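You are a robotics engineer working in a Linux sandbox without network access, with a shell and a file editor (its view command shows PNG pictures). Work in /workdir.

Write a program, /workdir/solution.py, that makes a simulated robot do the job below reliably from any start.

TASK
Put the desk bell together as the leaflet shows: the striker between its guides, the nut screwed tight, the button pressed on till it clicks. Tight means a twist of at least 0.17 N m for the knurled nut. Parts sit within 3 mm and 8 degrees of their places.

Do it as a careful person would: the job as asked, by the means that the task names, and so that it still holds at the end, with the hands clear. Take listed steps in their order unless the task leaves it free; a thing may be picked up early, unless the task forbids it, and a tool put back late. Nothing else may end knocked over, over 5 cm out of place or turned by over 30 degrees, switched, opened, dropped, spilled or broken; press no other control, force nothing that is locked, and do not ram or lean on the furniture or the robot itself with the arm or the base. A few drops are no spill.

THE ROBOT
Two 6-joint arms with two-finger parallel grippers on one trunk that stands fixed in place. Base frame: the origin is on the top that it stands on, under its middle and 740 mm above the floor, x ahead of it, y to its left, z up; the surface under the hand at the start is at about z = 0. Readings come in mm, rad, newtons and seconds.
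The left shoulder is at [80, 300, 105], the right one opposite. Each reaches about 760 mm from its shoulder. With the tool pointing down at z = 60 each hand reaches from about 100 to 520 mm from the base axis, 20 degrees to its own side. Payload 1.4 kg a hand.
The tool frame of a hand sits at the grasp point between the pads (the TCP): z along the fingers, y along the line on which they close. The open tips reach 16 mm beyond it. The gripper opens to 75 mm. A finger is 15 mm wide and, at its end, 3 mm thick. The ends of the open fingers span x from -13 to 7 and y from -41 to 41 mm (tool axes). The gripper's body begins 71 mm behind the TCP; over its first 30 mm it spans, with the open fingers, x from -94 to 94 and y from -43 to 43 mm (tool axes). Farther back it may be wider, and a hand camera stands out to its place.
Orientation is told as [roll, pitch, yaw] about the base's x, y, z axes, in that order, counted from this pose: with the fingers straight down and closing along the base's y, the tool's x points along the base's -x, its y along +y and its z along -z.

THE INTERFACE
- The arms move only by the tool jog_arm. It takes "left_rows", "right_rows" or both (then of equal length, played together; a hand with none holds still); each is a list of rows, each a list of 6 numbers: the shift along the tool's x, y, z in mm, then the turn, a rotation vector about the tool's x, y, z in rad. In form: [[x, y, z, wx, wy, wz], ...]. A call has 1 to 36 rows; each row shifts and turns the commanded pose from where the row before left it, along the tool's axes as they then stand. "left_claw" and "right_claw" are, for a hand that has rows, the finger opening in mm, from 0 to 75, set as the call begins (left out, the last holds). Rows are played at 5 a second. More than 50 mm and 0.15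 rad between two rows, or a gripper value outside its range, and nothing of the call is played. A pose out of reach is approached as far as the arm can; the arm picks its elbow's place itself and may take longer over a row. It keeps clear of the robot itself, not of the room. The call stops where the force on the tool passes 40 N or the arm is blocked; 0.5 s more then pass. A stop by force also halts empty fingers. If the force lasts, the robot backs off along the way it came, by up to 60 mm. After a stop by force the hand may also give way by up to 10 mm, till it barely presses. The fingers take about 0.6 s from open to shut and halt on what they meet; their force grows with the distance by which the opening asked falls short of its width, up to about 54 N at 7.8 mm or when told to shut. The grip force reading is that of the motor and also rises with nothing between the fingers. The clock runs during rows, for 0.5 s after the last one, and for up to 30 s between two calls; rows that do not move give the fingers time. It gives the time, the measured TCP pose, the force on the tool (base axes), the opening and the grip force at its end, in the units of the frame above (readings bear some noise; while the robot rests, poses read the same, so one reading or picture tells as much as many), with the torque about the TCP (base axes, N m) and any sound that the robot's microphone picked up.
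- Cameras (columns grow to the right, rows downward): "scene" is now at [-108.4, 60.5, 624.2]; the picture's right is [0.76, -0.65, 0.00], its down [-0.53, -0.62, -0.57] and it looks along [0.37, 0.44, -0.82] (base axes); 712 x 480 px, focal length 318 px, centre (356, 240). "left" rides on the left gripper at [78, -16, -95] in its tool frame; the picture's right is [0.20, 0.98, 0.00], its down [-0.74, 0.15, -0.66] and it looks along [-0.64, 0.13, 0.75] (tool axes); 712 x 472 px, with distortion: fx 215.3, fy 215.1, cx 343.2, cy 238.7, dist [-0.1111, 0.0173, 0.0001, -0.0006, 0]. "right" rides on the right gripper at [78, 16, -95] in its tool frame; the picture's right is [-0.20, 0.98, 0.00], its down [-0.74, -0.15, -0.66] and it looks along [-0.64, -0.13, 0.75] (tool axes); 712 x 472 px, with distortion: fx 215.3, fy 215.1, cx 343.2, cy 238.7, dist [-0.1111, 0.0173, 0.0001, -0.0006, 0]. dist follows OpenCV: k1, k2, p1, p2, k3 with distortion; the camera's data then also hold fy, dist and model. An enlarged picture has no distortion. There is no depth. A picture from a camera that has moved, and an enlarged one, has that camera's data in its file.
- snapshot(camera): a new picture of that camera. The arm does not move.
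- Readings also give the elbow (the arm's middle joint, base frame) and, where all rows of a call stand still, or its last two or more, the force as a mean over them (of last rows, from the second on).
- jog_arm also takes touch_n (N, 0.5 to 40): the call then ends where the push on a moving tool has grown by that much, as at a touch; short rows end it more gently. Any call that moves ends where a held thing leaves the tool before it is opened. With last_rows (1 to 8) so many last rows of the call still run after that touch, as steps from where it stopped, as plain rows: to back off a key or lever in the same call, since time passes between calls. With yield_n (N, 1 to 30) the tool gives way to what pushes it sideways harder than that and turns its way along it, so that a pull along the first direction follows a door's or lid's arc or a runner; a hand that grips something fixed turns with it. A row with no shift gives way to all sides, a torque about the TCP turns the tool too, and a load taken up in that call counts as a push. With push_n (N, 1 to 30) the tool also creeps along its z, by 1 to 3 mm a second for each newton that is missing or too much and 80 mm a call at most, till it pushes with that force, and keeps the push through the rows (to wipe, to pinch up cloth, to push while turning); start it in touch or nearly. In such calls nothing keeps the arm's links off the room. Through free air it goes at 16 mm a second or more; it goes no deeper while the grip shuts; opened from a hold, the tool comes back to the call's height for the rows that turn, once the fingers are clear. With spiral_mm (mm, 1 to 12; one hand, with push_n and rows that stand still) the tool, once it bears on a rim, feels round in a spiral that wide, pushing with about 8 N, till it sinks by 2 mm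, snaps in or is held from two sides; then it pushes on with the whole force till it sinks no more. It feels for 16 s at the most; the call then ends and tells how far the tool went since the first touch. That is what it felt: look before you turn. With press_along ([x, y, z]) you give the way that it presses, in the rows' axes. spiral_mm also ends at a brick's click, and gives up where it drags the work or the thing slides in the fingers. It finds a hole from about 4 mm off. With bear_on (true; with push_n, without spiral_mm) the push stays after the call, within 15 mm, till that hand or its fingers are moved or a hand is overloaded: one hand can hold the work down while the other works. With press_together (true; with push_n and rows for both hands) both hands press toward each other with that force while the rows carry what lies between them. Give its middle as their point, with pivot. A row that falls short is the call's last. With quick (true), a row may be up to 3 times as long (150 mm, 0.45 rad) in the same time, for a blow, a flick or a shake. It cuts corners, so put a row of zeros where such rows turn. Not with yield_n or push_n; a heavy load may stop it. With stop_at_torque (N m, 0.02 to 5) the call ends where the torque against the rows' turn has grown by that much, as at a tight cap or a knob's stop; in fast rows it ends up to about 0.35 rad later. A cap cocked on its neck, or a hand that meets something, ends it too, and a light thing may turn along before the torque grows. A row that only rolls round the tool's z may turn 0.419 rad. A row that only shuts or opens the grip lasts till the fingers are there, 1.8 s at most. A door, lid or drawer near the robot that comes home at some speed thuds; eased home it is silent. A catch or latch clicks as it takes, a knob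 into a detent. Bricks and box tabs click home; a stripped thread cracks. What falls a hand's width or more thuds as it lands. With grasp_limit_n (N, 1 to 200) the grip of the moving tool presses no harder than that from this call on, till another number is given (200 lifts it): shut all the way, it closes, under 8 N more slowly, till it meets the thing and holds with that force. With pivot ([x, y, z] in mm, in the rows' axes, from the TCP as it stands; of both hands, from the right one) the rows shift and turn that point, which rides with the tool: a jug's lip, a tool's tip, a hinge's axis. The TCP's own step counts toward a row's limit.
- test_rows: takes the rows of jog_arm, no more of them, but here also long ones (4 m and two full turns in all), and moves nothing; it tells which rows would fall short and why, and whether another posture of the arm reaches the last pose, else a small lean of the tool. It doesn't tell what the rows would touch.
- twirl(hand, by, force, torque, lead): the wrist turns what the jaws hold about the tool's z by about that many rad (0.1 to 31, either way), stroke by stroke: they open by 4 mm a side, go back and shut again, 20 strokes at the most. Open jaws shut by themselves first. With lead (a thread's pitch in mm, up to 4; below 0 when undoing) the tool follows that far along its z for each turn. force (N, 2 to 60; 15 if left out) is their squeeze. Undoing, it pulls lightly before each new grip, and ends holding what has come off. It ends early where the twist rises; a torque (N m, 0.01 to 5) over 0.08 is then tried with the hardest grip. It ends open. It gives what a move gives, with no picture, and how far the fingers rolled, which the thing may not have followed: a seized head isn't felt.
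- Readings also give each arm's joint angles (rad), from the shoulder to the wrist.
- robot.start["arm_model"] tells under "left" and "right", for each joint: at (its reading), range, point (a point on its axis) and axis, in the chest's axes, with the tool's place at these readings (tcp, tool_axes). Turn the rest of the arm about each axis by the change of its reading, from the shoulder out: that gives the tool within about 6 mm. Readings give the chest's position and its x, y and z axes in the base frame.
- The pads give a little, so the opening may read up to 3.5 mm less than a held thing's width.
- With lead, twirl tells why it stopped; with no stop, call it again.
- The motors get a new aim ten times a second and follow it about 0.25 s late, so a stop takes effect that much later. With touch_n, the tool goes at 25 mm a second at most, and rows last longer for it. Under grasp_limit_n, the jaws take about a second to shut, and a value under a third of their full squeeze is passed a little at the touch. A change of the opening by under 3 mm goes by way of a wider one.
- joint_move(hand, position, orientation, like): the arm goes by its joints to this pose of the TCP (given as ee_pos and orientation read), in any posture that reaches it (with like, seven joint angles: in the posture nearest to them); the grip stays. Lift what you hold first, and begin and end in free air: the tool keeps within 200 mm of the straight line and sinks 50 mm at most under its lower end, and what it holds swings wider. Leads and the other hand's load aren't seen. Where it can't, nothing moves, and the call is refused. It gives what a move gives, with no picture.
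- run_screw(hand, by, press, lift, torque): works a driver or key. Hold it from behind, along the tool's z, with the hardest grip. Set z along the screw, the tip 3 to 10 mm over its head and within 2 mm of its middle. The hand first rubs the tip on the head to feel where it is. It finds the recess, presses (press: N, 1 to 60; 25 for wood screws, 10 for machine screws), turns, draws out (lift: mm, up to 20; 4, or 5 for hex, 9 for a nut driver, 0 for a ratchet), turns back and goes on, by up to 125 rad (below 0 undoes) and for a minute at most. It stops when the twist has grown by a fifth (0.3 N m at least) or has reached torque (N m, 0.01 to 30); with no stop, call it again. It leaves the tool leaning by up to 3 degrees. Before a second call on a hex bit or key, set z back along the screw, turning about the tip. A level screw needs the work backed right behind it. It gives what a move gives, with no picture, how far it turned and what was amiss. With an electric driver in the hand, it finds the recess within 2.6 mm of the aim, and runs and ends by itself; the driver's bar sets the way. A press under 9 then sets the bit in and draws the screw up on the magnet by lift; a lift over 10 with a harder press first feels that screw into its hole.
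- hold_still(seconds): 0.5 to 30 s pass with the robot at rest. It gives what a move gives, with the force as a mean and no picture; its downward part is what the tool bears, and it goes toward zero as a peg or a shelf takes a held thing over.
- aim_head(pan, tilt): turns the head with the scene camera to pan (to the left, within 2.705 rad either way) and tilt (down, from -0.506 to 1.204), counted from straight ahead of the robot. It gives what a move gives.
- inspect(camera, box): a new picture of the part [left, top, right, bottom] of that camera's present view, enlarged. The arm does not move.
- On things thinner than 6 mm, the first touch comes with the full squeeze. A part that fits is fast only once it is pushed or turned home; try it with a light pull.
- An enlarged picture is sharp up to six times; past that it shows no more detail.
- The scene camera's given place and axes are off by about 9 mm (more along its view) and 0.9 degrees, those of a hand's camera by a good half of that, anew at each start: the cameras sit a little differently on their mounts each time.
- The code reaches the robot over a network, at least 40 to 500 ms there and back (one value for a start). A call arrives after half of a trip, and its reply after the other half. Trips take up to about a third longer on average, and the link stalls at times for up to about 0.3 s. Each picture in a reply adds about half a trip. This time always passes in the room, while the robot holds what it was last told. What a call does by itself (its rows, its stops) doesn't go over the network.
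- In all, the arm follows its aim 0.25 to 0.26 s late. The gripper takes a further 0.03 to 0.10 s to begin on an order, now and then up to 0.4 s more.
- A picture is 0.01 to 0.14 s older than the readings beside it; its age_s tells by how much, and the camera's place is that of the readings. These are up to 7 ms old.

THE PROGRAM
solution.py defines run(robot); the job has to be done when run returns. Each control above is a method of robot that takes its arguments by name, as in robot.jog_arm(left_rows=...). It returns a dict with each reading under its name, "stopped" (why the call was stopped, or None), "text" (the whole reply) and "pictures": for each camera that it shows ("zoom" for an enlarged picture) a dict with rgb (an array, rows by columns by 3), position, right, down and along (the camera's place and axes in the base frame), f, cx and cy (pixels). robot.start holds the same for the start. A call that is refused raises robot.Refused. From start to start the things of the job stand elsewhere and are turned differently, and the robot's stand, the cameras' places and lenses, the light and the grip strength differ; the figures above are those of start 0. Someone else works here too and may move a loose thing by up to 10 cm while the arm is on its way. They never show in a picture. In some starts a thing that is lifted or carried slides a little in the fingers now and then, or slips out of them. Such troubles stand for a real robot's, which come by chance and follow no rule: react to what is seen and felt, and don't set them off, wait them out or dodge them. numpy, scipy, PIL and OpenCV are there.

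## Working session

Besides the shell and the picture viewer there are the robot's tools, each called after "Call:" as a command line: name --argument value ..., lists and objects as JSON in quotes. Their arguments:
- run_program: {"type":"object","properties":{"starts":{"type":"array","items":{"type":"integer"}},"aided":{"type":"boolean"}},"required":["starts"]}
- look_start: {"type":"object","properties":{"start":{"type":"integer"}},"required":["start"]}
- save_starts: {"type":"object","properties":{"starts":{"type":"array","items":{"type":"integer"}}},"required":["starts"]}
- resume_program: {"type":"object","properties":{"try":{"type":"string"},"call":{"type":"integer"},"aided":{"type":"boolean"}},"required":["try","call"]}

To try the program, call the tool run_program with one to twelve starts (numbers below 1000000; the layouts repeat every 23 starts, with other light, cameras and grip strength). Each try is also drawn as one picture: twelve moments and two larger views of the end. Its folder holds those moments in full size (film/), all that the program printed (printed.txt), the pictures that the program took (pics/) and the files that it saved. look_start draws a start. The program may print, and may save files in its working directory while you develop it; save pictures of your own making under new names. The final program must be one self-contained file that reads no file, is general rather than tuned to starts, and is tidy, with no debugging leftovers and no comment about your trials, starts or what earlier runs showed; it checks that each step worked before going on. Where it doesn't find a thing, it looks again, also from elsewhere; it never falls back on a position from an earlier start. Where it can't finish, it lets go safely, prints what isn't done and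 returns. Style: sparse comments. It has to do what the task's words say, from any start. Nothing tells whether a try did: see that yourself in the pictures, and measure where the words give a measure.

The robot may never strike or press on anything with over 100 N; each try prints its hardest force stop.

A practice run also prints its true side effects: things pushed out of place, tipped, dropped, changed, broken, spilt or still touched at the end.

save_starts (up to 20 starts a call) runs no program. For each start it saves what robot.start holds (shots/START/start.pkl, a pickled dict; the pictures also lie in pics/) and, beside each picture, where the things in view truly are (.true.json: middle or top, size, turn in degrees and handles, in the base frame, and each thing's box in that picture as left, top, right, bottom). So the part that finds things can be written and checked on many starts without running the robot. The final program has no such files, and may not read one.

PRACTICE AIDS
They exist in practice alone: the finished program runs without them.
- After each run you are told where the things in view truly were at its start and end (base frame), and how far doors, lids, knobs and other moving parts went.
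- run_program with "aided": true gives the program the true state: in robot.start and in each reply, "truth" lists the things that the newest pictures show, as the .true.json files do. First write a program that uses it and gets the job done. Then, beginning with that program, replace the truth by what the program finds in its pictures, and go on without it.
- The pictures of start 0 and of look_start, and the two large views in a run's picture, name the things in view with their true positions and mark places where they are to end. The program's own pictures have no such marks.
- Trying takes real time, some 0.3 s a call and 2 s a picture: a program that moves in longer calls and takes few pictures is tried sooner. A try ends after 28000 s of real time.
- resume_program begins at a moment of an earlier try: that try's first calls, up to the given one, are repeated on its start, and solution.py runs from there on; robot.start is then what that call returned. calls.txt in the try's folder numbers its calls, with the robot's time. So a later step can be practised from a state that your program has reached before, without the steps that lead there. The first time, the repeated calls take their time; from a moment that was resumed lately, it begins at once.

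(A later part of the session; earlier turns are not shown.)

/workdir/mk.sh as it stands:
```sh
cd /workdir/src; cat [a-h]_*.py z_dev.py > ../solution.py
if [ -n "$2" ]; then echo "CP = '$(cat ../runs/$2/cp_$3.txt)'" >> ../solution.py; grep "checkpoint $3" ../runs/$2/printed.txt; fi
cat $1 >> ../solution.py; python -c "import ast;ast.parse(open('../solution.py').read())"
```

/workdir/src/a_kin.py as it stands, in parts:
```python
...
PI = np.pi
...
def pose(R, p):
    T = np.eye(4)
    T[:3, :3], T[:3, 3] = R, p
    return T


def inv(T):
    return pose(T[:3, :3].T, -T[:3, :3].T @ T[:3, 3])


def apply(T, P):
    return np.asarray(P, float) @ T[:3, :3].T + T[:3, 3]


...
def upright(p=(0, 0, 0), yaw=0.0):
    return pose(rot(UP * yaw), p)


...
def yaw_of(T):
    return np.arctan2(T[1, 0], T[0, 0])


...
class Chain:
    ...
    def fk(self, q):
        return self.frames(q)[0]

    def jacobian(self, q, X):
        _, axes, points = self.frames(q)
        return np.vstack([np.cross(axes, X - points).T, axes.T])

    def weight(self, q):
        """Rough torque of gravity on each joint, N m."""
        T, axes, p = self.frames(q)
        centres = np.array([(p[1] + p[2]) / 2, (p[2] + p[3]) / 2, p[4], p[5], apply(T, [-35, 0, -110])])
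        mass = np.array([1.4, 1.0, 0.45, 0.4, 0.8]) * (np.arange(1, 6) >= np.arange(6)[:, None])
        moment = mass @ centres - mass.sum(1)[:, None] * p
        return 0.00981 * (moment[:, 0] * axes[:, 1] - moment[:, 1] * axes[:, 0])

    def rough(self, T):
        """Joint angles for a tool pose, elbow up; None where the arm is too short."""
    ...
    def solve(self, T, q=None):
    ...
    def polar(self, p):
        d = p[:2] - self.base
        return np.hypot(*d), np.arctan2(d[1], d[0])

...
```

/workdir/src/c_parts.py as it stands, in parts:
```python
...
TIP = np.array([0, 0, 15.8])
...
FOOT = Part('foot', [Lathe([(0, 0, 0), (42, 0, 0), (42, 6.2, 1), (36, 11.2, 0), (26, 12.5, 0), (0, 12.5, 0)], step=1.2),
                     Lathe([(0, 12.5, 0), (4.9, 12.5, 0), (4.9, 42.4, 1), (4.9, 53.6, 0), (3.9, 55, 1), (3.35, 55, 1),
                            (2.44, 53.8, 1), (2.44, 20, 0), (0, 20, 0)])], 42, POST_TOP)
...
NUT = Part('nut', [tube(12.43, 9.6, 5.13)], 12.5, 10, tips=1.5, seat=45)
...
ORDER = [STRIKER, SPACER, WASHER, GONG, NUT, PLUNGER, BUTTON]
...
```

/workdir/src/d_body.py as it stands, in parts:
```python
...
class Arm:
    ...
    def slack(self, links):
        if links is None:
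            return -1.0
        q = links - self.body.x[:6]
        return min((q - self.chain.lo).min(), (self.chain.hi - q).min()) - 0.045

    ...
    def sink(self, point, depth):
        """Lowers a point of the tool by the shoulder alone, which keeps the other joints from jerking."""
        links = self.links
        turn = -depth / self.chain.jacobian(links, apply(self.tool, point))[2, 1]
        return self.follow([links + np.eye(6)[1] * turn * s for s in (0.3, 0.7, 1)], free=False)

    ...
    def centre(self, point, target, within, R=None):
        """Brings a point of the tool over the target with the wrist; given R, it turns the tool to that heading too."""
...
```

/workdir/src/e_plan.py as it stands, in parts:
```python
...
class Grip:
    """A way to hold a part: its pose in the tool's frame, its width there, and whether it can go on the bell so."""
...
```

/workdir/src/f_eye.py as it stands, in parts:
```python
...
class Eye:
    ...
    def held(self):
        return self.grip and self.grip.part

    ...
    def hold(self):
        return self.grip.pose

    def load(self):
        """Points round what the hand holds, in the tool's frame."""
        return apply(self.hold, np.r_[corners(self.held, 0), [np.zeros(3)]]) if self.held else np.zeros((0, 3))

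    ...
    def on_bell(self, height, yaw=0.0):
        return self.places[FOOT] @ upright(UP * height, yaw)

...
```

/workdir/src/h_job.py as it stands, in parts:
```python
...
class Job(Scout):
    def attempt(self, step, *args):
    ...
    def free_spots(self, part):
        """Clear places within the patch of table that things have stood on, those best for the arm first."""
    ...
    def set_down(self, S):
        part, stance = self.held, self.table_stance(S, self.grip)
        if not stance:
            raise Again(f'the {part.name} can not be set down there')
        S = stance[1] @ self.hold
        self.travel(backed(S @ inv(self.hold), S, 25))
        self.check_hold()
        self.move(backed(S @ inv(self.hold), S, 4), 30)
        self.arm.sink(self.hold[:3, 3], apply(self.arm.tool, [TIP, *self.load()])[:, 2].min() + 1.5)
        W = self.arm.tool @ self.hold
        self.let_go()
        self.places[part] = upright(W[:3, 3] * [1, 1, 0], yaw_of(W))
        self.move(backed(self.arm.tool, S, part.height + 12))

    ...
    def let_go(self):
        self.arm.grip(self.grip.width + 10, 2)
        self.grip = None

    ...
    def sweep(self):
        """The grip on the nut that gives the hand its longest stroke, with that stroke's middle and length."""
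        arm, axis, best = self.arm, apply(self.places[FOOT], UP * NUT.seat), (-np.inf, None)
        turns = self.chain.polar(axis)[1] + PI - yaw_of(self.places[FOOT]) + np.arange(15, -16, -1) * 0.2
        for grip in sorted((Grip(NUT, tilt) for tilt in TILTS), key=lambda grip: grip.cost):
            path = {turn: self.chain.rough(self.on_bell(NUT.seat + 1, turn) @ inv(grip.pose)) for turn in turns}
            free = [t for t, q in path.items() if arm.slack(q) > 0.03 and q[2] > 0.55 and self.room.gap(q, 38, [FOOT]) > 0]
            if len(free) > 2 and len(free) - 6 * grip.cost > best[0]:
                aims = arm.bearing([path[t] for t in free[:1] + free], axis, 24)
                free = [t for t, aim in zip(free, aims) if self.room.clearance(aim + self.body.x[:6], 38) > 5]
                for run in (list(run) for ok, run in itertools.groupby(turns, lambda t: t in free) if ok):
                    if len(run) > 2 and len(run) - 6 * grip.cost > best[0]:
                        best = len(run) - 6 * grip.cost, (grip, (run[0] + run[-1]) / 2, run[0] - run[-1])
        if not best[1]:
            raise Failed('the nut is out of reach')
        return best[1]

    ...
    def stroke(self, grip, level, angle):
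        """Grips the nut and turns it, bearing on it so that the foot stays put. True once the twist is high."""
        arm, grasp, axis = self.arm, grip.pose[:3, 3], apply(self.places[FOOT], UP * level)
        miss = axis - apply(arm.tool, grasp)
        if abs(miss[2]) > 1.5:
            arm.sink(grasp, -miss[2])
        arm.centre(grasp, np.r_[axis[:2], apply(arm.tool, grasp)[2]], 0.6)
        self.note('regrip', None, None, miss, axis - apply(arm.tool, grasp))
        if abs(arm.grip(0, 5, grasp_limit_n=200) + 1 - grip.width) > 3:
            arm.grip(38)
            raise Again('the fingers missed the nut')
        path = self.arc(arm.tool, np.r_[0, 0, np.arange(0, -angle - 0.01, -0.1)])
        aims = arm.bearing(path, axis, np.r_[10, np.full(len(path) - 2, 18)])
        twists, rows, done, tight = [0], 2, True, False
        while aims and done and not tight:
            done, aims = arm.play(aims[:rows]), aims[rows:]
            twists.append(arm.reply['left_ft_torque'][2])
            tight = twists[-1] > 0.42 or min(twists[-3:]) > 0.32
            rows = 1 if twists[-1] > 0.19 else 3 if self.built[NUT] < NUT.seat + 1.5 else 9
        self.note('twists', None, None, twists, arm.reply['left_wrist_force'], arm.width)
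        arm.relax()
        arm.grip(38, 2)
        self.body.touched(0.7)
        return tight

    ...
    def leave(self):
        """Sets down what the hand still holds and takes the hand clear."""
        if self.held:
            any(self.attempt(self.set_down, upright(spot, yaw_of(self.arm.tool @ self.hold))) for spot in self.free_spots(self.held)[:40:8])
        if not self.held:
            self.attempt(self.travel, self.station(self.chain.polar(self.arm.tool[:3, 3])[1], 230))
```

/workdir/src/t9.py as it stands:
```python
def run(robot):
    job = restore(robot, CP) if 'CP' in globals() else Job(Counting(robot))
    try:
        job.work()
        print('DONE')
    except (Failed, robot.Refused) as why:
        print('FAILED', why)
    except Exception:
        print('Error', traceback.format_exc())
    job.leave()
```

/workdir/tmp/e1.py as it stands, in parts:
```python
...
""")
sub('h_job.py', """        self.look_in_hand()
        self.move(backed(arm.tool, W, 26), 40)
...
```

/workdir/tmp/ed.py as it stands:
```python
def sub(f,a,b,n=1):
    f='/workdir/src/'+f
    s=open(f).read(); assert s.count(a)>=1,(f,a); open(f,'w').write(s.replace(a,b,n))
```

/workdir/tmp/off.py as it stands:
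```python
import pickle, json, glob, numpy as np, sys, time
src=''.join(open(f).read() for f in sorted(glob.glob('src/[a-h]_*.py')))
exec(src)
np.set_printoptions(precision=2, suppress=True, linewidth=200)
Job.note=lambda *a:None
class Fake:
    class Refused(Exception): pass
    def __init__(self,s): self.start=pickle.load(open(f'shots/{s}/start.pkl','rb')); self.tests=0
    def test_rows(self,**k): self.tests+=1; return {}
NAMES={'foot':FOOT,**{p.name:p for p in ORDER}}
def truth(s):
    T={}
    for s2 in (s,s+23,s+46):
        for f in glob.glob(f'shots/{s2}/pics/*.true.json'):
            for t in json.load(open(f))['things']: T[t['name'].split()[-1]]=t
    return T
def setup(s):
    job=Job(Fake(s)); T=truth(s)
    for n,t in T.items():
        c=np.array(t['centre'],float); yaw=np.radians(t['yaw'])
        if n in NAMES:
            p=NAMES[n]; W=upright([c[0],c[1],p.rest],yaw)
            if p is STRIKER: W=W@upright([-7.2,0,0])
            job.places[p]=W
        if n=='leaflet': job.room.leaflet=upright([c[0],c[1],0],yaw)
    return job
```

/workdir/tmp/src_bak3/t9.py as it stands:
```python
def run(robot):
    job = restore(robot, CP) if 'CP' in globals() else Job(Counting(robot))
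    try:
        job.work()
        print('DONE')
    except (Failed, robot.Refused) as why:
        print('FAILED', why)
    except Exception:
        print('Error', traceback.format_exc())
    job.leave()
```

Call:
resume_program --try "050_start252" --call 233

```text
start 252: the program ran to its end; ended at 895 s after 469 calls; force stops 0; side effects: none; picture: runs/051_start252/film.png
truly, at the start (base frame, mm): bell foot middle [430.0, 633.0, 28.0], turned 26.0 degrees; bell striker middle [342.0, 380.0, 8.0], turned 75.0 degrees; bell spacer middle [261.0, 423.0, 11.0], turned 35.0 degrees; fibre washer middle [491.0, 336.0, 16.0], turned -123.0 degrees; bell gong middle [270.0, 297.0, 14.0], turned 64.0 degrees; knurled nut middle [230.0, 161.0, 5.0], turned -53.0 degrees; bell button middle [291.0, 180.0, 6.0], turned -136.0 degrees; bell parts board middle [519.0, 378.0, 13.0], turned -123.0 degrees
truly, at the end (base frame, mm): bell foot middle [432.0, 632.0, 28.0], turned 22.0 degrees; bell striker middle [439.0, 635.0, 20.0], turned 17.0 degrees; bell spacer middle [432.0, 633.0, 28.0], turned 60.0 degrees; bell gong middle [431.0, 632.0, 31.0], turned -47.0 degrees; knurled nut middle [432.0, 632.0, 50.0], turned 135.0 degrees; bell button middle [432.0, 631.0, 75.0], turned 38.0 degrees; bell parts board middle [520.0, 379.0, 13.0], turned -124.0 degrees
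4 grip button -0.300 16 False [0.41 0.47 1.78 1.19 1.51 0.21]
 848.8 [111] button 0.829 True [285.69 179.55  -0.06] 168.750 moved [ 0.2   0.74 -0.01] sur 2.479 scale 0.996
 850.9 [112] button 0.812 True [285.52 179.49  -0.07] 168.750 moved [-0.17 -0.07 -0.02] sur 1.433 scale 0.996
 853.0 [113] button 0.786 True [285.62 179.3   -0.09] 168.750 moved [ 0.1  -0.18 -0.02] sur 2.193 scale 0.996
 853.0 miss [ 0.56 -0.18 -0.14] -0.074
 853.0 before [-0.59  0.09 -0.14]
 855.3 shut 15.000 34.700
 855.3 [114] held button 0.729 d [-0.13  0.16 -0.17] [-0.03 -0.04  0.  ] y 0.140 scale 0.999
 857.6 [115] held button 0.849 d [-0.09 -0.01 -0.26] [-0.09  0.08  0.  ] y 0.131 scale 0.998
 867.8 [116] held button 0.824 d [ 0.01 -0.02  0.  ] [-0.12 -0.47 -0.  ] y 0.129 scale 1.000
 867.8 [117] foot 0.688 True [427.23 635.61   0.05] 25.767 moved [-0.39  0.84  0.06] sur 1.817 scale 1.002
 870.5 [118] held button 0.823 d [0.11 0.03 0.24] [-0.03 -0.13  0.  ] y 0.104 scale 1.002
 870.5 [119] foot 0.703 True [427.94 635.02   0.08] 25.767 moved [ 0.71 -0.59  0.03] sur 21.942 scale 1.003
 870.5 aside [ 0.95 -0.72] gap 2.134 lean [0.06 0.4 ]
 876.7 centred [-0.05  0.33]
 876.7 [120] held button 0.806 d [0.07 0.05 0.2 ] [-0.04 -0.07 -0.  ] y 0.087 scale 1.001
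 876.7 [121] foot 0.728 True [428.23 634.58   0.1 ] 25.767 moved [ 0.29 -0.45  0.02] sur 10.481 scale 1.003
 876.7 aside [ 0.63 -0.45] gap 2.455 lean [-0.03  0.47]
 878.7 centred [ 0.12 -0.  ]
 878.7 [122] held button 0.766 d [0.01 0.02 0.02] [ 0.12 -0.01 -0.  ] y 0.095 scale 1.000
 878.7 [123] foot 0.738 True [428.24 634.51   0.11] 25.767 moved [ 0.01 -0.07  0.01] sur 1.228 scale 1.002
 878.7 aside [ 0.2  -0.06] gap 2.635 lean [-0.23  0.52]
 880.6 [124] held button 0.783 d [0.02 0.01 0.04] [-0.01  0.05  0.  ] y 0.082 scale 1.000
 880.6 [125] foot 0.735 True [428.06 634.38   0.12] 25.767 moved [-0.18 -0.13  0.01] sur 2.164 scale 1.003
 880.6 entered [-0.29  0.02 -1.6 ] [-0.8, -0.3, 1.4]
 882.3 SOUND/STOP jog_arm snap None
 882.3 press 6 [-0.2, -1.6, 1.6] [-1.67  1.61 67.56] True
 884.2 [126] held button 0.827 d [-0.   -0.06 -0.01] [-0.3   0.01 -0.  ] y 0.150 scale 1.000
 884.2 [127] foot 0.714 True [427.9  634.84   0.11] 25.767 moved [-0.17  0.46 -0.01] sur 1.233 scale 0.999
 884.2 seated [-0.87  0.55 67.48] 69 [-0.6, -1.3, -0.6]
 888.1 [128] foot 0.738 True [427.99 634.79   0.12] 25.767 moved [ 0.1  -0.06  0.01] sur 1.033 scale 1.001
 888.1 [129] on bell button 0.792 [ 0.09  0.23 69.13] [-0.53  0.42 67.53] [-0.36  0.09 -0.  ]
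DONE
```

```bash
cd /workdir; grep -E "twists|regrip|on bell nut|sweep|AGAIN|TEXT|SOUND" runs/051_start252/printed.txt | cut -c1-250 | sed -E 's/np.float64//g'; ls runs/051_start252
```

```text
 281.6 AGAIN the nut is not where it was
 330.5 [23] on bell nut 0.698 [ 0.    0.   49.71] [-0.06  0.07 49.56] [ 0.27 -0.08  0.  ]
 332.2 sweep 0.250 2.000
 352.1 [27] on bell nut 0.750 [-0.05  0.   49.94] [-0.12 -0.48 50.28] [-0.28  0.22 -0.  ]
 361.9 regrip [ 1.09  0.79 -0.87] [ 0.17  1.68 -8.9 ]
 370.5 twists [0, 0.0, 0.09, 0.07, 0.08] [-3.3, -3.7, 19.4] 23.500
 380.4 [30] on bell nut 0.755 [-0.02  0.   49.48] [-0.11 -0.73 50.  ] [-0.31  0.14 -0.  ]
 393.2 regrip [-0.28  2.37 -1.64] [-0.01  0.04  2.15]
 401.8 twists [0, -0.03, 0.1, 0.1, 0.13] [-3.7, -5.9, 20.1] 23.800
 411.9 [33] on bell nut 0.749 [ 0.   -0.   49.08] [-0.08 -0.59 49.49] [-0.3   0.23 -0.  ]
 422.4 regrip [ 0.86  3.01 -0.36] [0.1  0.38 4.85]
 431.0 twists [0, 0.02, 0.17, 0.16, 0.18] [-1.2, -1.8, 21.0] 23.500
 440.9 [36] on bell nut 0.756 [ 0.01 -0.   48.72] [-0.11 -0.87 49.35] [-0.44  0.33 -0.  ]
 448.2 regrip [-0.12  1.47 -1.6 ] [0.75 0.52 4.63]
 456.6 twists [0, -0.01, 0.13, 0.13, 0.19] [-3.7, -5.0, 19.2] 23.100
 466.5 [39] on bell nut 0.749 [ 0.01 -0.   48.34] [-0.11 -0.9  48.99] [-0.45  0.29 -0.  ]
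 469.6 regrip [ 0.24  1.2  -1.59] [0.03 0.27 5.71]
 478.3 twists [0, 0.0, 0.11, 0.12, 0.15] [-1.4, -2.6, 21.7] 23.100
 488.2 [42] on bell nut 0.733 [ 0.03 -0.   47.95] [-0.08 -0.76 48.5 ] [-0.26  0.36 -0.  ]
 493.4 regrip [-0.62  1.51 -2.2 ] [ -1.03  -2.02 -11.14]
 497.4 AGAIN the fingers missed the nut
 499.3 sweep 0.250 2.000
 510.6 [46] on bell nut 0.748 [ 0.03 -0.   47.97] [-0.09 -0.79 48.53] [-0.44  0.39 -0.  ]
 513.9 regrip [-0.3   1.07 -1.08] [-0.38  0.19 -2.71]
 522.7 twists [0, 0.05, 0.13, 0.07, 0.06] [-2.8, -2.3, 21.7] 23.800
 532.6 [49] on bell nut 0.718 [ 0.02 -0.   47.6 ] [-0.1  -0.99 48.32] [-0.34  0.33 -0.  ]
 534.5 regrip [-0.65  0.92 -0.84] [ 0.3  -0.1  -0.74]
 542.9 twists [0, 0.03, 0.09, 0.08, 0.08] [-4.0, -2.6, 19.1] 23.800
 552.9 [52] on bell nut 0.749 [ 0.02 -0.   47.23] [-0.11 -1.01 47.98] [-0.5   0.35  0.  ]
 560.1 regrip [-0.35  0.5  -2.75] [-0.63 -0.11  1.91]
 568.9 twists [0, 0.04, 0.13, 0.17, 0.26] [-3.9, -3.0, 19.4] 23.500
 578.9 [55] on bell nut 0.740 [-0.01  0.   46.81] [-0.13 -0.93 47.51] [-0.31  0.38 -0.  ]
 584.9 regrip [-1.07 -0.08 -1.57] [-0.44  0.05  1.58]
 593.9 twists [0, 0.02, 0.14, 0.11, 0.14] [-3.6, -2.5, 20.8] 23.100
 603.8 [58] on bell nut 0.721 [-0.02  0.   46.41] [-0.14 -0.91 47.1 ] [-0.32  0.32 -0.  ]
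 609.8 regrip [-1.53 -0.17 -2.51] [-0.01  0.03  0.62]
 620.9 twists [0, 0.0, 0.11, 0.05, 0.07, 0.07, 0.08, 0.1, 0.07] [-5.3, -4.0, 19.3] 23.100
 631.9 [61] on bell nut 0.734 [-0.02  0.   46.  ] [-0.13 -1.18 46.86] [-0.53  0.19 -0.  ]
 635.3 regrip [-1.23  0.12  0.2 ] [-0.6  -0.13 -0.14]
 646.3 twists [0, -0.07, 0.06, 0.08, 0.05, 0.08, 0.08, 0.07, 0.08] [-3.9, -4.4, 18.7] 23.300
 656.3 [64] on bell nut 0.696 [ 0.02 -0.   45.6 ] [-0.1  -0.89 46.28] [-0.24  0.32 -0.  ]
 658.1 regrip [-0.3  -0.36 -1.72] [-0.26 -0.06 -2.29]
 669.0 twists [0, 0.01, 0.07, 0.08, 0.07, 0.06, 0.08, 0.09, 0.03] [-4.0, -4.4, 19.2] 23.800
 680.3 [67] on bell nut 0.695 [-0.02  0.   45.14] [-0.12 -0.96 45.91] [-0.08  0.22  0.  ]
 685.0 regrip [-2.6  -1.09 -3.59] [-1.43 -0.93 -8.51]
 688.3 AGAIN the fingers missed the nut
 690.4 sweep 0.250 2.000
 702.0 [71] on bell nut 0.718 [ 0.  -0.  45.1] [-0.14 -1.09 45.95] [-0.3   0.39 -0.  ]
 707.5 regrip [-0.28 -1.12 -2.04] [-3.56 -2.91 -9.35]
 711.0 AGAIN the fingers missed the nut
 713.0 sweep 0.250 2.000
 724.9 [75] on bell nut 0.717 [ 0.01 -0.   45.08] [-0.18 -1.14 45.92] [-0.28  0.54  0.  ]
 733.2 regrip [3.53 3.33 3.68] [ 0.61  1.19 -3.15]
 742.6 twists [0, -0.03, 0.1, 0.09, 0.06, 0.19, 0.39, 0.52] [-1.5, -2.5, 21.8] 23.800
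 750.8 [77] on bell nut 0.782 [-0.    0.01 44.49] [-0.53 -0.3  45.02] [-0.37  0.25  0.  ]
 882.3 SOUND/STOP jog_arm snap None
calls.txt
cp_beforebutton.txt
cp_beforenut.txt
cp_beforeplunger.txt
film
film.png
fits.pkl
o001_nut.jpg
o002_nut.jpg
o003_nut.jpg
o004_nut.jpg
o005_nut.jpg
o006_nut.jpg
o007_nut.jpg
o008_held_nut.jpg
o009_held_nut.jpg
o010_held_nut.jpg
o011_foot.jpg
o012_held_nut.jpg
o013_foot.jpg
o014_held_nut.jpg
o015_foot.jpg
o016_held_nut.jpg
o017_foot.jpg
o018_held_nut.jpg
o019_foot.jpg
o020_held_nut.jpg
o021_foot.jpg
o022_foot.jpg
o023_on_bell_nut.jpg
o024_foot.jpg
o025_foot.jpg
o026_foot.jpg
o027_on_bell_nut.jpg
o028_foot.jpg
o029_foot.jpg
o030_on_bell_nut.jpg
o031_foot.jpg
o032_foot.jpg
o033_on_bell_nut.jpg
o034_foot.jpg
o035_foot.jpg
o036_on_bell_nut.jpg
o037_foot.jpg
o038_foot.jpg
o039_on_bell_nut.jpg
o040_foot.jpg
o041_foot.jpg
o042_on_bell_nut.jpg
o043_foot.jpg
o044_foot.jpg
o045_foot.jpg
o046_on_bell_nut.jpg
o047_foot.jpg
o048_foot.jpg
o049_on_bell_nut.jpg
o050_foot.jpg
o051_foot.jpg
o052_on_bell_nut.jpg
o053_foot.jpg
o054_foot.jpg
o055_on_bell_nut.jpg
o056_foot.jpg
o057_foot.jpg
o058_on_bell_nut.jpg
o059_foot.jpg
o060_foot.jpg
o061_on_bell_nut.jpg
o062_foot.jpg
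o063_foot.jpg
o064_on_bell_nut.jpg
o065_foot.jpg
o066_foot.jpg
o067_on_bell_nut.jpg
o068_foot.jpg
o069_foot.jpg
o070_foot.jpg
o071_on_bell_nut.jpg
o072_foot.jpg
o073_foot.jpg
o074_foot.jpg
o075_on_bell_nut.jpg
o076_foot.jpg
o077_on_bell_nut.jpg
o078_plunger.jpg
o079_plunger.jpg
o080_plunger.jpg
o081_plunger.jpg
o082_held_plunger.jpg
o083_held_plunger.jpg
o084_foot.jpg
o085_held_plunger.jpg
o086_foot.jpg
o087_held_plunger.jpg
o088_foot.jpg
o089_held_plunger.jpg
o090_foot.jpg
o091_held_plunger.jpg
o092_foot.jpg
o093_held_plunger.jpg
o094_held_plunger.jpg
o095_foot.jpg
o096_held_plunger.jpg
o097_foot.jpg
o098_held_plunger.jpg
o099_foot.jpg
o100_held_plunger.jpg
o101_foot.jpg
o102_held_plunger.jpg
o103_foot.jpg
o104_held_plunger.jpg
o105_foot.jpg
o106_held_plunger.jpg
o107_foot.jpg
o108_foot.jpg
o109_on_bell_plunger.jpg
o110_button.jpg
o111_button.jpg
o112_button.jpg
o113_button.jpg
o114_held_button.jpg
o115_held_button.jpg
o116_held_button.jpg
o117_foot.jpg
o118_held_button.jpg
o119_foot.jpg
o120_held_button.jpg
o121_foot.jpg
o122_held_button.jpg
o123_foot.jpg
o124_held_button.jpg
o125_foot.jpg
o126_held_button.jpg
o127_foot.jpg
o128_foot.jpg
o129_on_bell_button.jpg
pics
printed.txt
solution.py
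```

View /workdir/runs/051_start252/film.png

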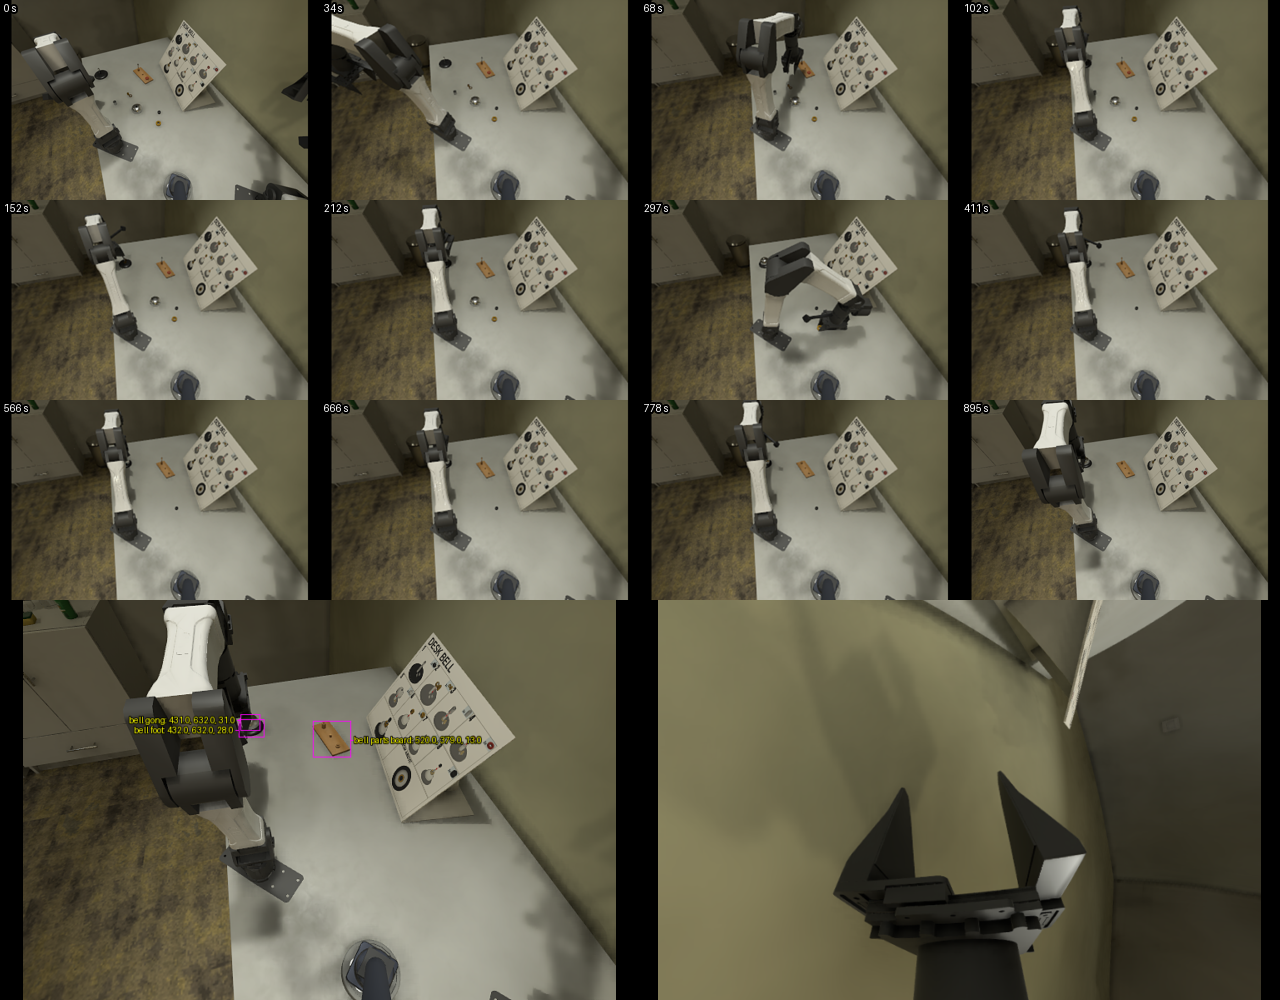

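```bash
cd /workdir && cat tmp/j2.py; head -c 1500 runs/051_start252/calls.txt; echo; awk '$0 ~ / 35[2-9]\.| 36[0-2]\./' runs/051_start252/calls.txt | cut -c1-200 | head -20
```

```text
import pickle, numpy as np, sys
np.set_printoptions(precision=0, suppress=True, linewidth=200)
L=pickle.load(open(f'runs/{sys.argv[1]}/fits.pkl','rb'))
last=None
for e in L[:int(sys.argv[2])]:
    if last is None or abs(e['q']-last).max()>1e-3:
        print(e['id'],e['tag'].ljust(16),(e['q']*1000),(e['aim']-e['q'])*1000, np.sign(np.round((e['q']-(last if last is not None else 0))/0.004)))
    last=e['q']
1 1.2 s aim_head
2 1.2 s snapshot
3 6.7 s jog_arm
4 7.5 s joint_move
5 9.7 s jog_arm
6 10.4 s joint_move
7 11.8 s jog_arm
8 12.6 s joint_move
9 13.6 s aim_head
10 13.7 s snapshot
11 15.9 s inspect
12 16.3 s inspect
13 17.0 s inspect
14 17.8 s inspect
15 18.9 s inspect
16 20.0 s inspect
17 21.0 s inspect
18 21.3 s inspect
19 22.3 s inspect
20 23.3 s inspect
21 24.3 s inspect
22 25.2 s inspect
23 26.2 s inspect
24 27.1 s inspect
25 28.1 s inspect
26 29.2 s inspect
27 30.1 s inspect
28 30.4 s inspect
29 31.4 s inspect
30 32.2 s inspect
31 32.7 s inspect
32 32.8 s inspect
33 33.0 s inspect
34 33.9 s inspect
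35 39.1 s jog_arm
36 39.9 s joint_move
37 40.0 s inspect
38 40.1 s inspect
39 43.4 s jog_arm
40 44.2 s joint_move
41 44.2 s inspect
42 47.1 s jog_arm
43 47.8 s joint_move
44 47.9 s inspect
45 50.2 s jog_arm
46 51.0 s joint_move
47 51.0 s inspect
48 54.9 s jog_arm
49 55.7 s joint_move
50 55.7 s inspect
51 59.0 s jog_arm
52 59.8 s joint_move
53 59.8 s inspect
54 62.2 s jog_arm
55 63.0 s joint_move
56 63.1 s inspect
57 64.5 s jog_arm
58 67.7 s jog_arm
59 68.5 s joint_move
60 68.5 s inspect
61 72.8 s jog_arm
62 73.5 s joint_move
63 73.6 s inspect
64 74.9 s jog_arm
65 75.7 s joint_move
66 75.8 s inspect
67 77.1 s jog_arm
68 77.8 s joint_move
69 77.9 s inspect
70 79.2 s jog_arm
71 79.2 s inspect
72 80.5 s jog_arm
73 80.6 s inspect
74 81.9 s jog_arm
75 81.9 s inspect
76 84.8 s jog_arm
77 84.9 s inspect
78 86.4 s jog_arm
79 87.2 s joint_move
80 87.2 s inspect
81 91.6 s jog_arm
82 92.4
304 352.1 s joint_move
305 352.1 s inspect
306 354.1 s jog_arm
307 355.5 s jog_arm
308 357.0 s jog_arm
309 358.4 s jog_arm
310 359.8 s jog_arm
311 361.1 s jog_arm
312 361.9 s joint_move
```

```bash
cd /workdir && cat > tmp/n4.py <<'E'
exec(open('tmp/off.py').read())
job=setup(22)
for p in ORDER: job.places.pop(p,None)
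g,mid,ang=job.sweep()
for t in (mid+ang/2,mid+ang/4,mid,mid-ang/2):
    q=job.chain.solve(job.on_bell(46,t)@inv(g.pose))
    X=apply(job.chain.fk(q),g.pose[:3,3])
    J=job.chain.jacobian(q,X)
    print(q, 'weight',job.chain.weight(q)); print(J[:3].round(0))
L=pickle.load(open('runs/051_start252/fits.pkl','rb'))
for e in L[22:48]:
    print(e['id'],e['tag'].ljust(16),(e['q']*1000).round(),((e['aim']-e['q'])*1000).round())
E
./py tmp/n4.py
```

```text
[-0.73  1.    0.56  1.45  1.78  0.99] weight [ 0.   12.85  5.53  0.38 -0.06  0.  ]
[[ 333.  -44. -150. -196. -126.   45.]
 [-370.  -39. -134. -176.  140.    7.]
 [   0. -478. -255.  -11.    1.   -0.]]
[-0.73  0.94  0.69  1.3   1.69  0.49] weight [ 0.   12.71  5.72  0.5  -0.04  0.  ]
[[ 333.  -44. -160. -195. -124.   43.]
 [-370.  -39. -144. -175.  138.  -15.]
 [   0. -478. -265.  -17.    1.   -0.]]
[-0.73  0.92  0.73  1.25  1.57  0.  ] weight [ 0.   12.67  5.79  0.54  0.    0.  ]
[[ 333.  -44. -163. -195. -124.   31.]
 [-370.  -39. -147. -175.  137.  -34.]
 [   0. -478. -268.  -20.   -0.   -0.]]
[-0.73  1.    0.56  1.45  1.36 -0.99] weight [ 0.   12.85  5.53  0.38  0.06  0.  ]
[[ 333.  -44. -149. -196. -126.  -12.]
 [-370.  -40. -135. -177.  140.  -44.]
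 [   0. -478. -255.  -11.   -1.   -0.]]
23 on bell nut      [-874.  840.  845. 1401. 1412. 1906.] [0. 1. 1. 2. 0. 0.]
24 foot             [-733.  935.  599. 1325. 1550.  -24.] [ -2.  13. -18.  24.  -2.   0.]
25 foot             [-745.  902.  742. 1223. 1548.  -31.] [-2. -1. -2.  7.  0.  0.]
26 foot             [-744. 1000.  557. 1443. 1759.  958.] [ 2. -2.  5. -7.  2. -2.]
27 on bell nut      [-744. 1000.  557. 1443. 1759.  958.] [ 2. -2.  5. -7.  2. -2.]
28 foot             [ -744.  1035.   494.  1497.  1358. -1005.] [ -1.  -4. -26.  -1.   0.   1.]
29 foot             [-740.  979.  593. 1417. 1758.  953.] [ 2. -2.  4. -2.  0. -2.]
30 on bell nut      [-740.  979.  593. 1417. 1758.  953.] [ 2. -2.  4. -2.  0. -2.]
31 foot             [ -747.   967.   630.  1386.  1342. -1025.] [0. 2. 0. 0. 0. 0.]
32 foot             [-740.  990.  576. 1433. 1759.  953.] [ 2. -4.  5. -5.  2.  0.]
33 on bell nut      [-740.  990.  576. 1433. 1759.  953.] [ 2. -4.  5. -5.  2.  0.]
34 foot             [ -744.   963.   641.  1381.  1360. -1009.] [-1.  2. -2.  0.  0.  0.]
35 foot             [-742.  970.  607. 1408. 1758.  955.] [ 2.  0.  4. -1.  1. -2.]
36 on bell nut      [-742.  970.  607. 1408. 1758.  955.] [ 2.  0.  4. -1.  1. -2.]
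37 foot             [ -745.   972.   621.  1395.  1356. -1012.] [ 0.  0.  2. -2.  0.  0.]
38 foot             [-740.  974.  602. 1414. 1763.  956.] [ 2.  0.  4. -6.  2.  0.]
39 on bell nut      [-740.  974.  602. 1414. 1763.  956.] [ 2.  0.  4. -6.  2.  0.]
40 foot             [ -744.   970.   625.  1393.  1354. -1014.] [ 0.  0.  2. -2.  0.  0.]
41 foot             [-738.  970.  607. 1407. 1761.  958.] [ 0. -3.  9. -6.  2. -2.]
42 on bell nut      [-738.  970.  607. 1407. 1761.  958.] [ 0. -3.  9. -6.  2. -2.]
43 foot             [-747.  930.  623. 1319. 1555.  -31.] [  0.   4. -23.  13.  -3.  -2.]
44 foot             [-744.  901.  757. 1208. 1555.  -31.] [ 0. -2. -1.  7. -3. -2.]
45 foot             [-738.  974.  606. 1405. 1763.  956.] [ 1.  0.  3. -5.  2. -1.]
46 on bell nut      [-738.  974.  606. 1405. 1763.  956.] [ 1.  0.  3. -5.  2. -1.]
47 foot             [ -745.   998.   555.  1436.  1353. -1016.] [0. 0. 0. 0. 0. 0.]
48 foot             [-738.  984.  585. 1415. 1761.  956.] [ 0.  0.  3. -1.  2. -1.]
```

```bash
cd /workdir && cat > tmp/n4.py <<'E'
exec(open('tmp/off.py').read())
job=setup(22)
print(job.chain.lo,job.chain.hi)
for p in ORDER: job.places.pop(p,None)
for r in (400,430,460,497,530,560):
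    p=np.r_[job.chain.base+r*np.array([np.cos(.72),np.sin(.72)]),0]
    job.places[FOOT]=upright(p)
    turns=job.chain.polar(p)[1]+PI+np.arange(15,-16,-1)*0.2
    for tilt in (0,0.12,0.25,0.38,0.5,0.62,-0.15,-0.3,-0.42,-0.55):
        g=Grip(NUT,tilt)
        qs=[job.chain.rough(job.on_bell(46,t)@inv(g.pose)) for t in turns]
        print(r,tilt,''.join('.' if job.arm.slack(q)<=0.03 else str(min(9,int(q[2]*10))) for q in qs))
E
./py tmp/n4.py
```

```text
[-2.58 -1.54  0.03 -1.54  0.03 -2.06] [3.02 2.06 3.05 1.54 3.11 2.06]
400 0 .....999999999999999999999.....
400 0.12 .....999999999999999999999.....
400 0.25 ......9999999999999999999......
400 0.38 ......9999999999999999999......
400 0.5 ......9999999999999999999......
400 0.62 .......99999999999999999.......
400 -0.15 .....999999.........999999.....
400 -0.3 .....99999...........99999.....
400 -0.42 ....99999.............99999....
400 -0.55 ....99999.............99999....
430 0 .....999999988888889999999.....
430 0.12 .....999999999999999999999.....
430 0.25 ......9999999999999999999......
430 0.38 ......9999999999999999999......
430 0.5 .......99999999999999999.......
430 0.62 .......99999999999999999.......
430 -0.15 .....99999...........99999.....
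430 -0.3 .....9999.............9999.....
430 -0.42 .....999...............999.....
430 -0.55 ....9999...............9999....
460 0 .....9998.............8999.....
460 0.12 .....999988888777888889999.....
460 0.25 .......99999999999999999.......
460 0.38 .......89999999999999999.......
460 0.5 ........999999999999999........
460 0.62 ........999999999999999........
460 -0.15 .....999...............999.....
460 -0.3 .....999...............999.....
460 -0.42 .....999...............999.....
460 -0.55 .....999...............999.....
497 0 ...............................
497 0.12 ...............................
497 0.25 ..........56677777665..........
497 0.38 .........7899999999987.........
497 0.5 .........8999999999998.........
497 0.62 .........9999999999999.........
497 -0.15 .....9...................9.....
497 -0.3 .....97.................79.....
497 -0.42 .....98.................89.....
497 -0.55 .....98.................89.....
530 0 ...............................
530 0.12 ...............................
530 0.25 ...............................
530 0.38 ............5677765............
530 0.5 ..........58999999985..........
530 0.62 ..........89999999998..........
530 -0.15 ...............................
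530 -0.3 .....6...................6.....
530 -0.42 .....8...................8.....
530 -0.55 .....9...................9.....
560 0 ...............................
560 0.12 ...............................
560 0.25 ...............................
560 0.38 ...............................
560 0.5 ............4677764............
560 0.62 ...........799999997...........
560 -0.15 ...............................
560 -0.3 ...............................
560 -0.42 ...............................
560 -0.55 ...............................
```

```bash
cd /workdir && cat > tmp/e2.py <<'E'
from ed import sub
sub('h_job.py', "q[2] > 0.55", "q[2] > 0.7")
sub('h_job.py', """        miss = axis - apply(arm.tool, grasp)
        if abs(miss[2]) > 1.5:
            arm.sink(grasp, -miss[2])
        arm.centre(grasp, np.r_[axis[:2], apply(arm.tool, grasp)[2]], 0.6)
        self.note('regrip', None, None, miss, axis - apply(arm.tool, grasp))
""", """        miss = axis - apply(arm.tool, grasp)
        for _ in range(3):
            arm.centre(grasp, axis, 0.6)
            high = (apply(arm.tool, grasp) - axis)[2]
            if abs(high) < 1.5:
                break
            arm.sink(grasp, high)
        self.note('regrip', None, None, miss, axis - apply(arm.tool, grasp))
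""")
sub('h_job.py', """        self.arm.sink(self.hold[:3, 3], apply(self.arm.tool, [TIP, *self.load()])[:, 2].min() + 1.5)
        W = self.arm.tool @ self.hold
        self.let_go()
        self.places[part] = upright(W[:3, 3] * [1, 1, 0], yaw_of(W))
""", """        self.arm.sink(self.hold[:3, 3], min(apply(self.arm.tool, TIP)[2], apply(self.arm.tool, self.load())[:, 2].min() - S[2, 3]) + 1.5)
        W = self.arm.tool @ self.hold
        self.let_go()
        self.places[part] = upright([*W[:2, 3], S[2, 3]], yaw_of(W))
""")
sub('h_job.py', """            any(self.attempt(self.set_down, upright(spot, yaw_of(self.arm.tool @ self.hold))) for spot in self.free_spots(self.held)[:40:8])
""", """            spots = [self.taken[self.held]] * (self.held.rest > 0) + self.free_spots(self.held)[:40:8]
            any(self.attempt(self.set_down, upright(spot, yaw_of(self.arm.tool @ self.hold))) for spot in spots)
""")
E
./py tmp/e2.py && sh mk.sh t9.py
```

```text
(no output)
```

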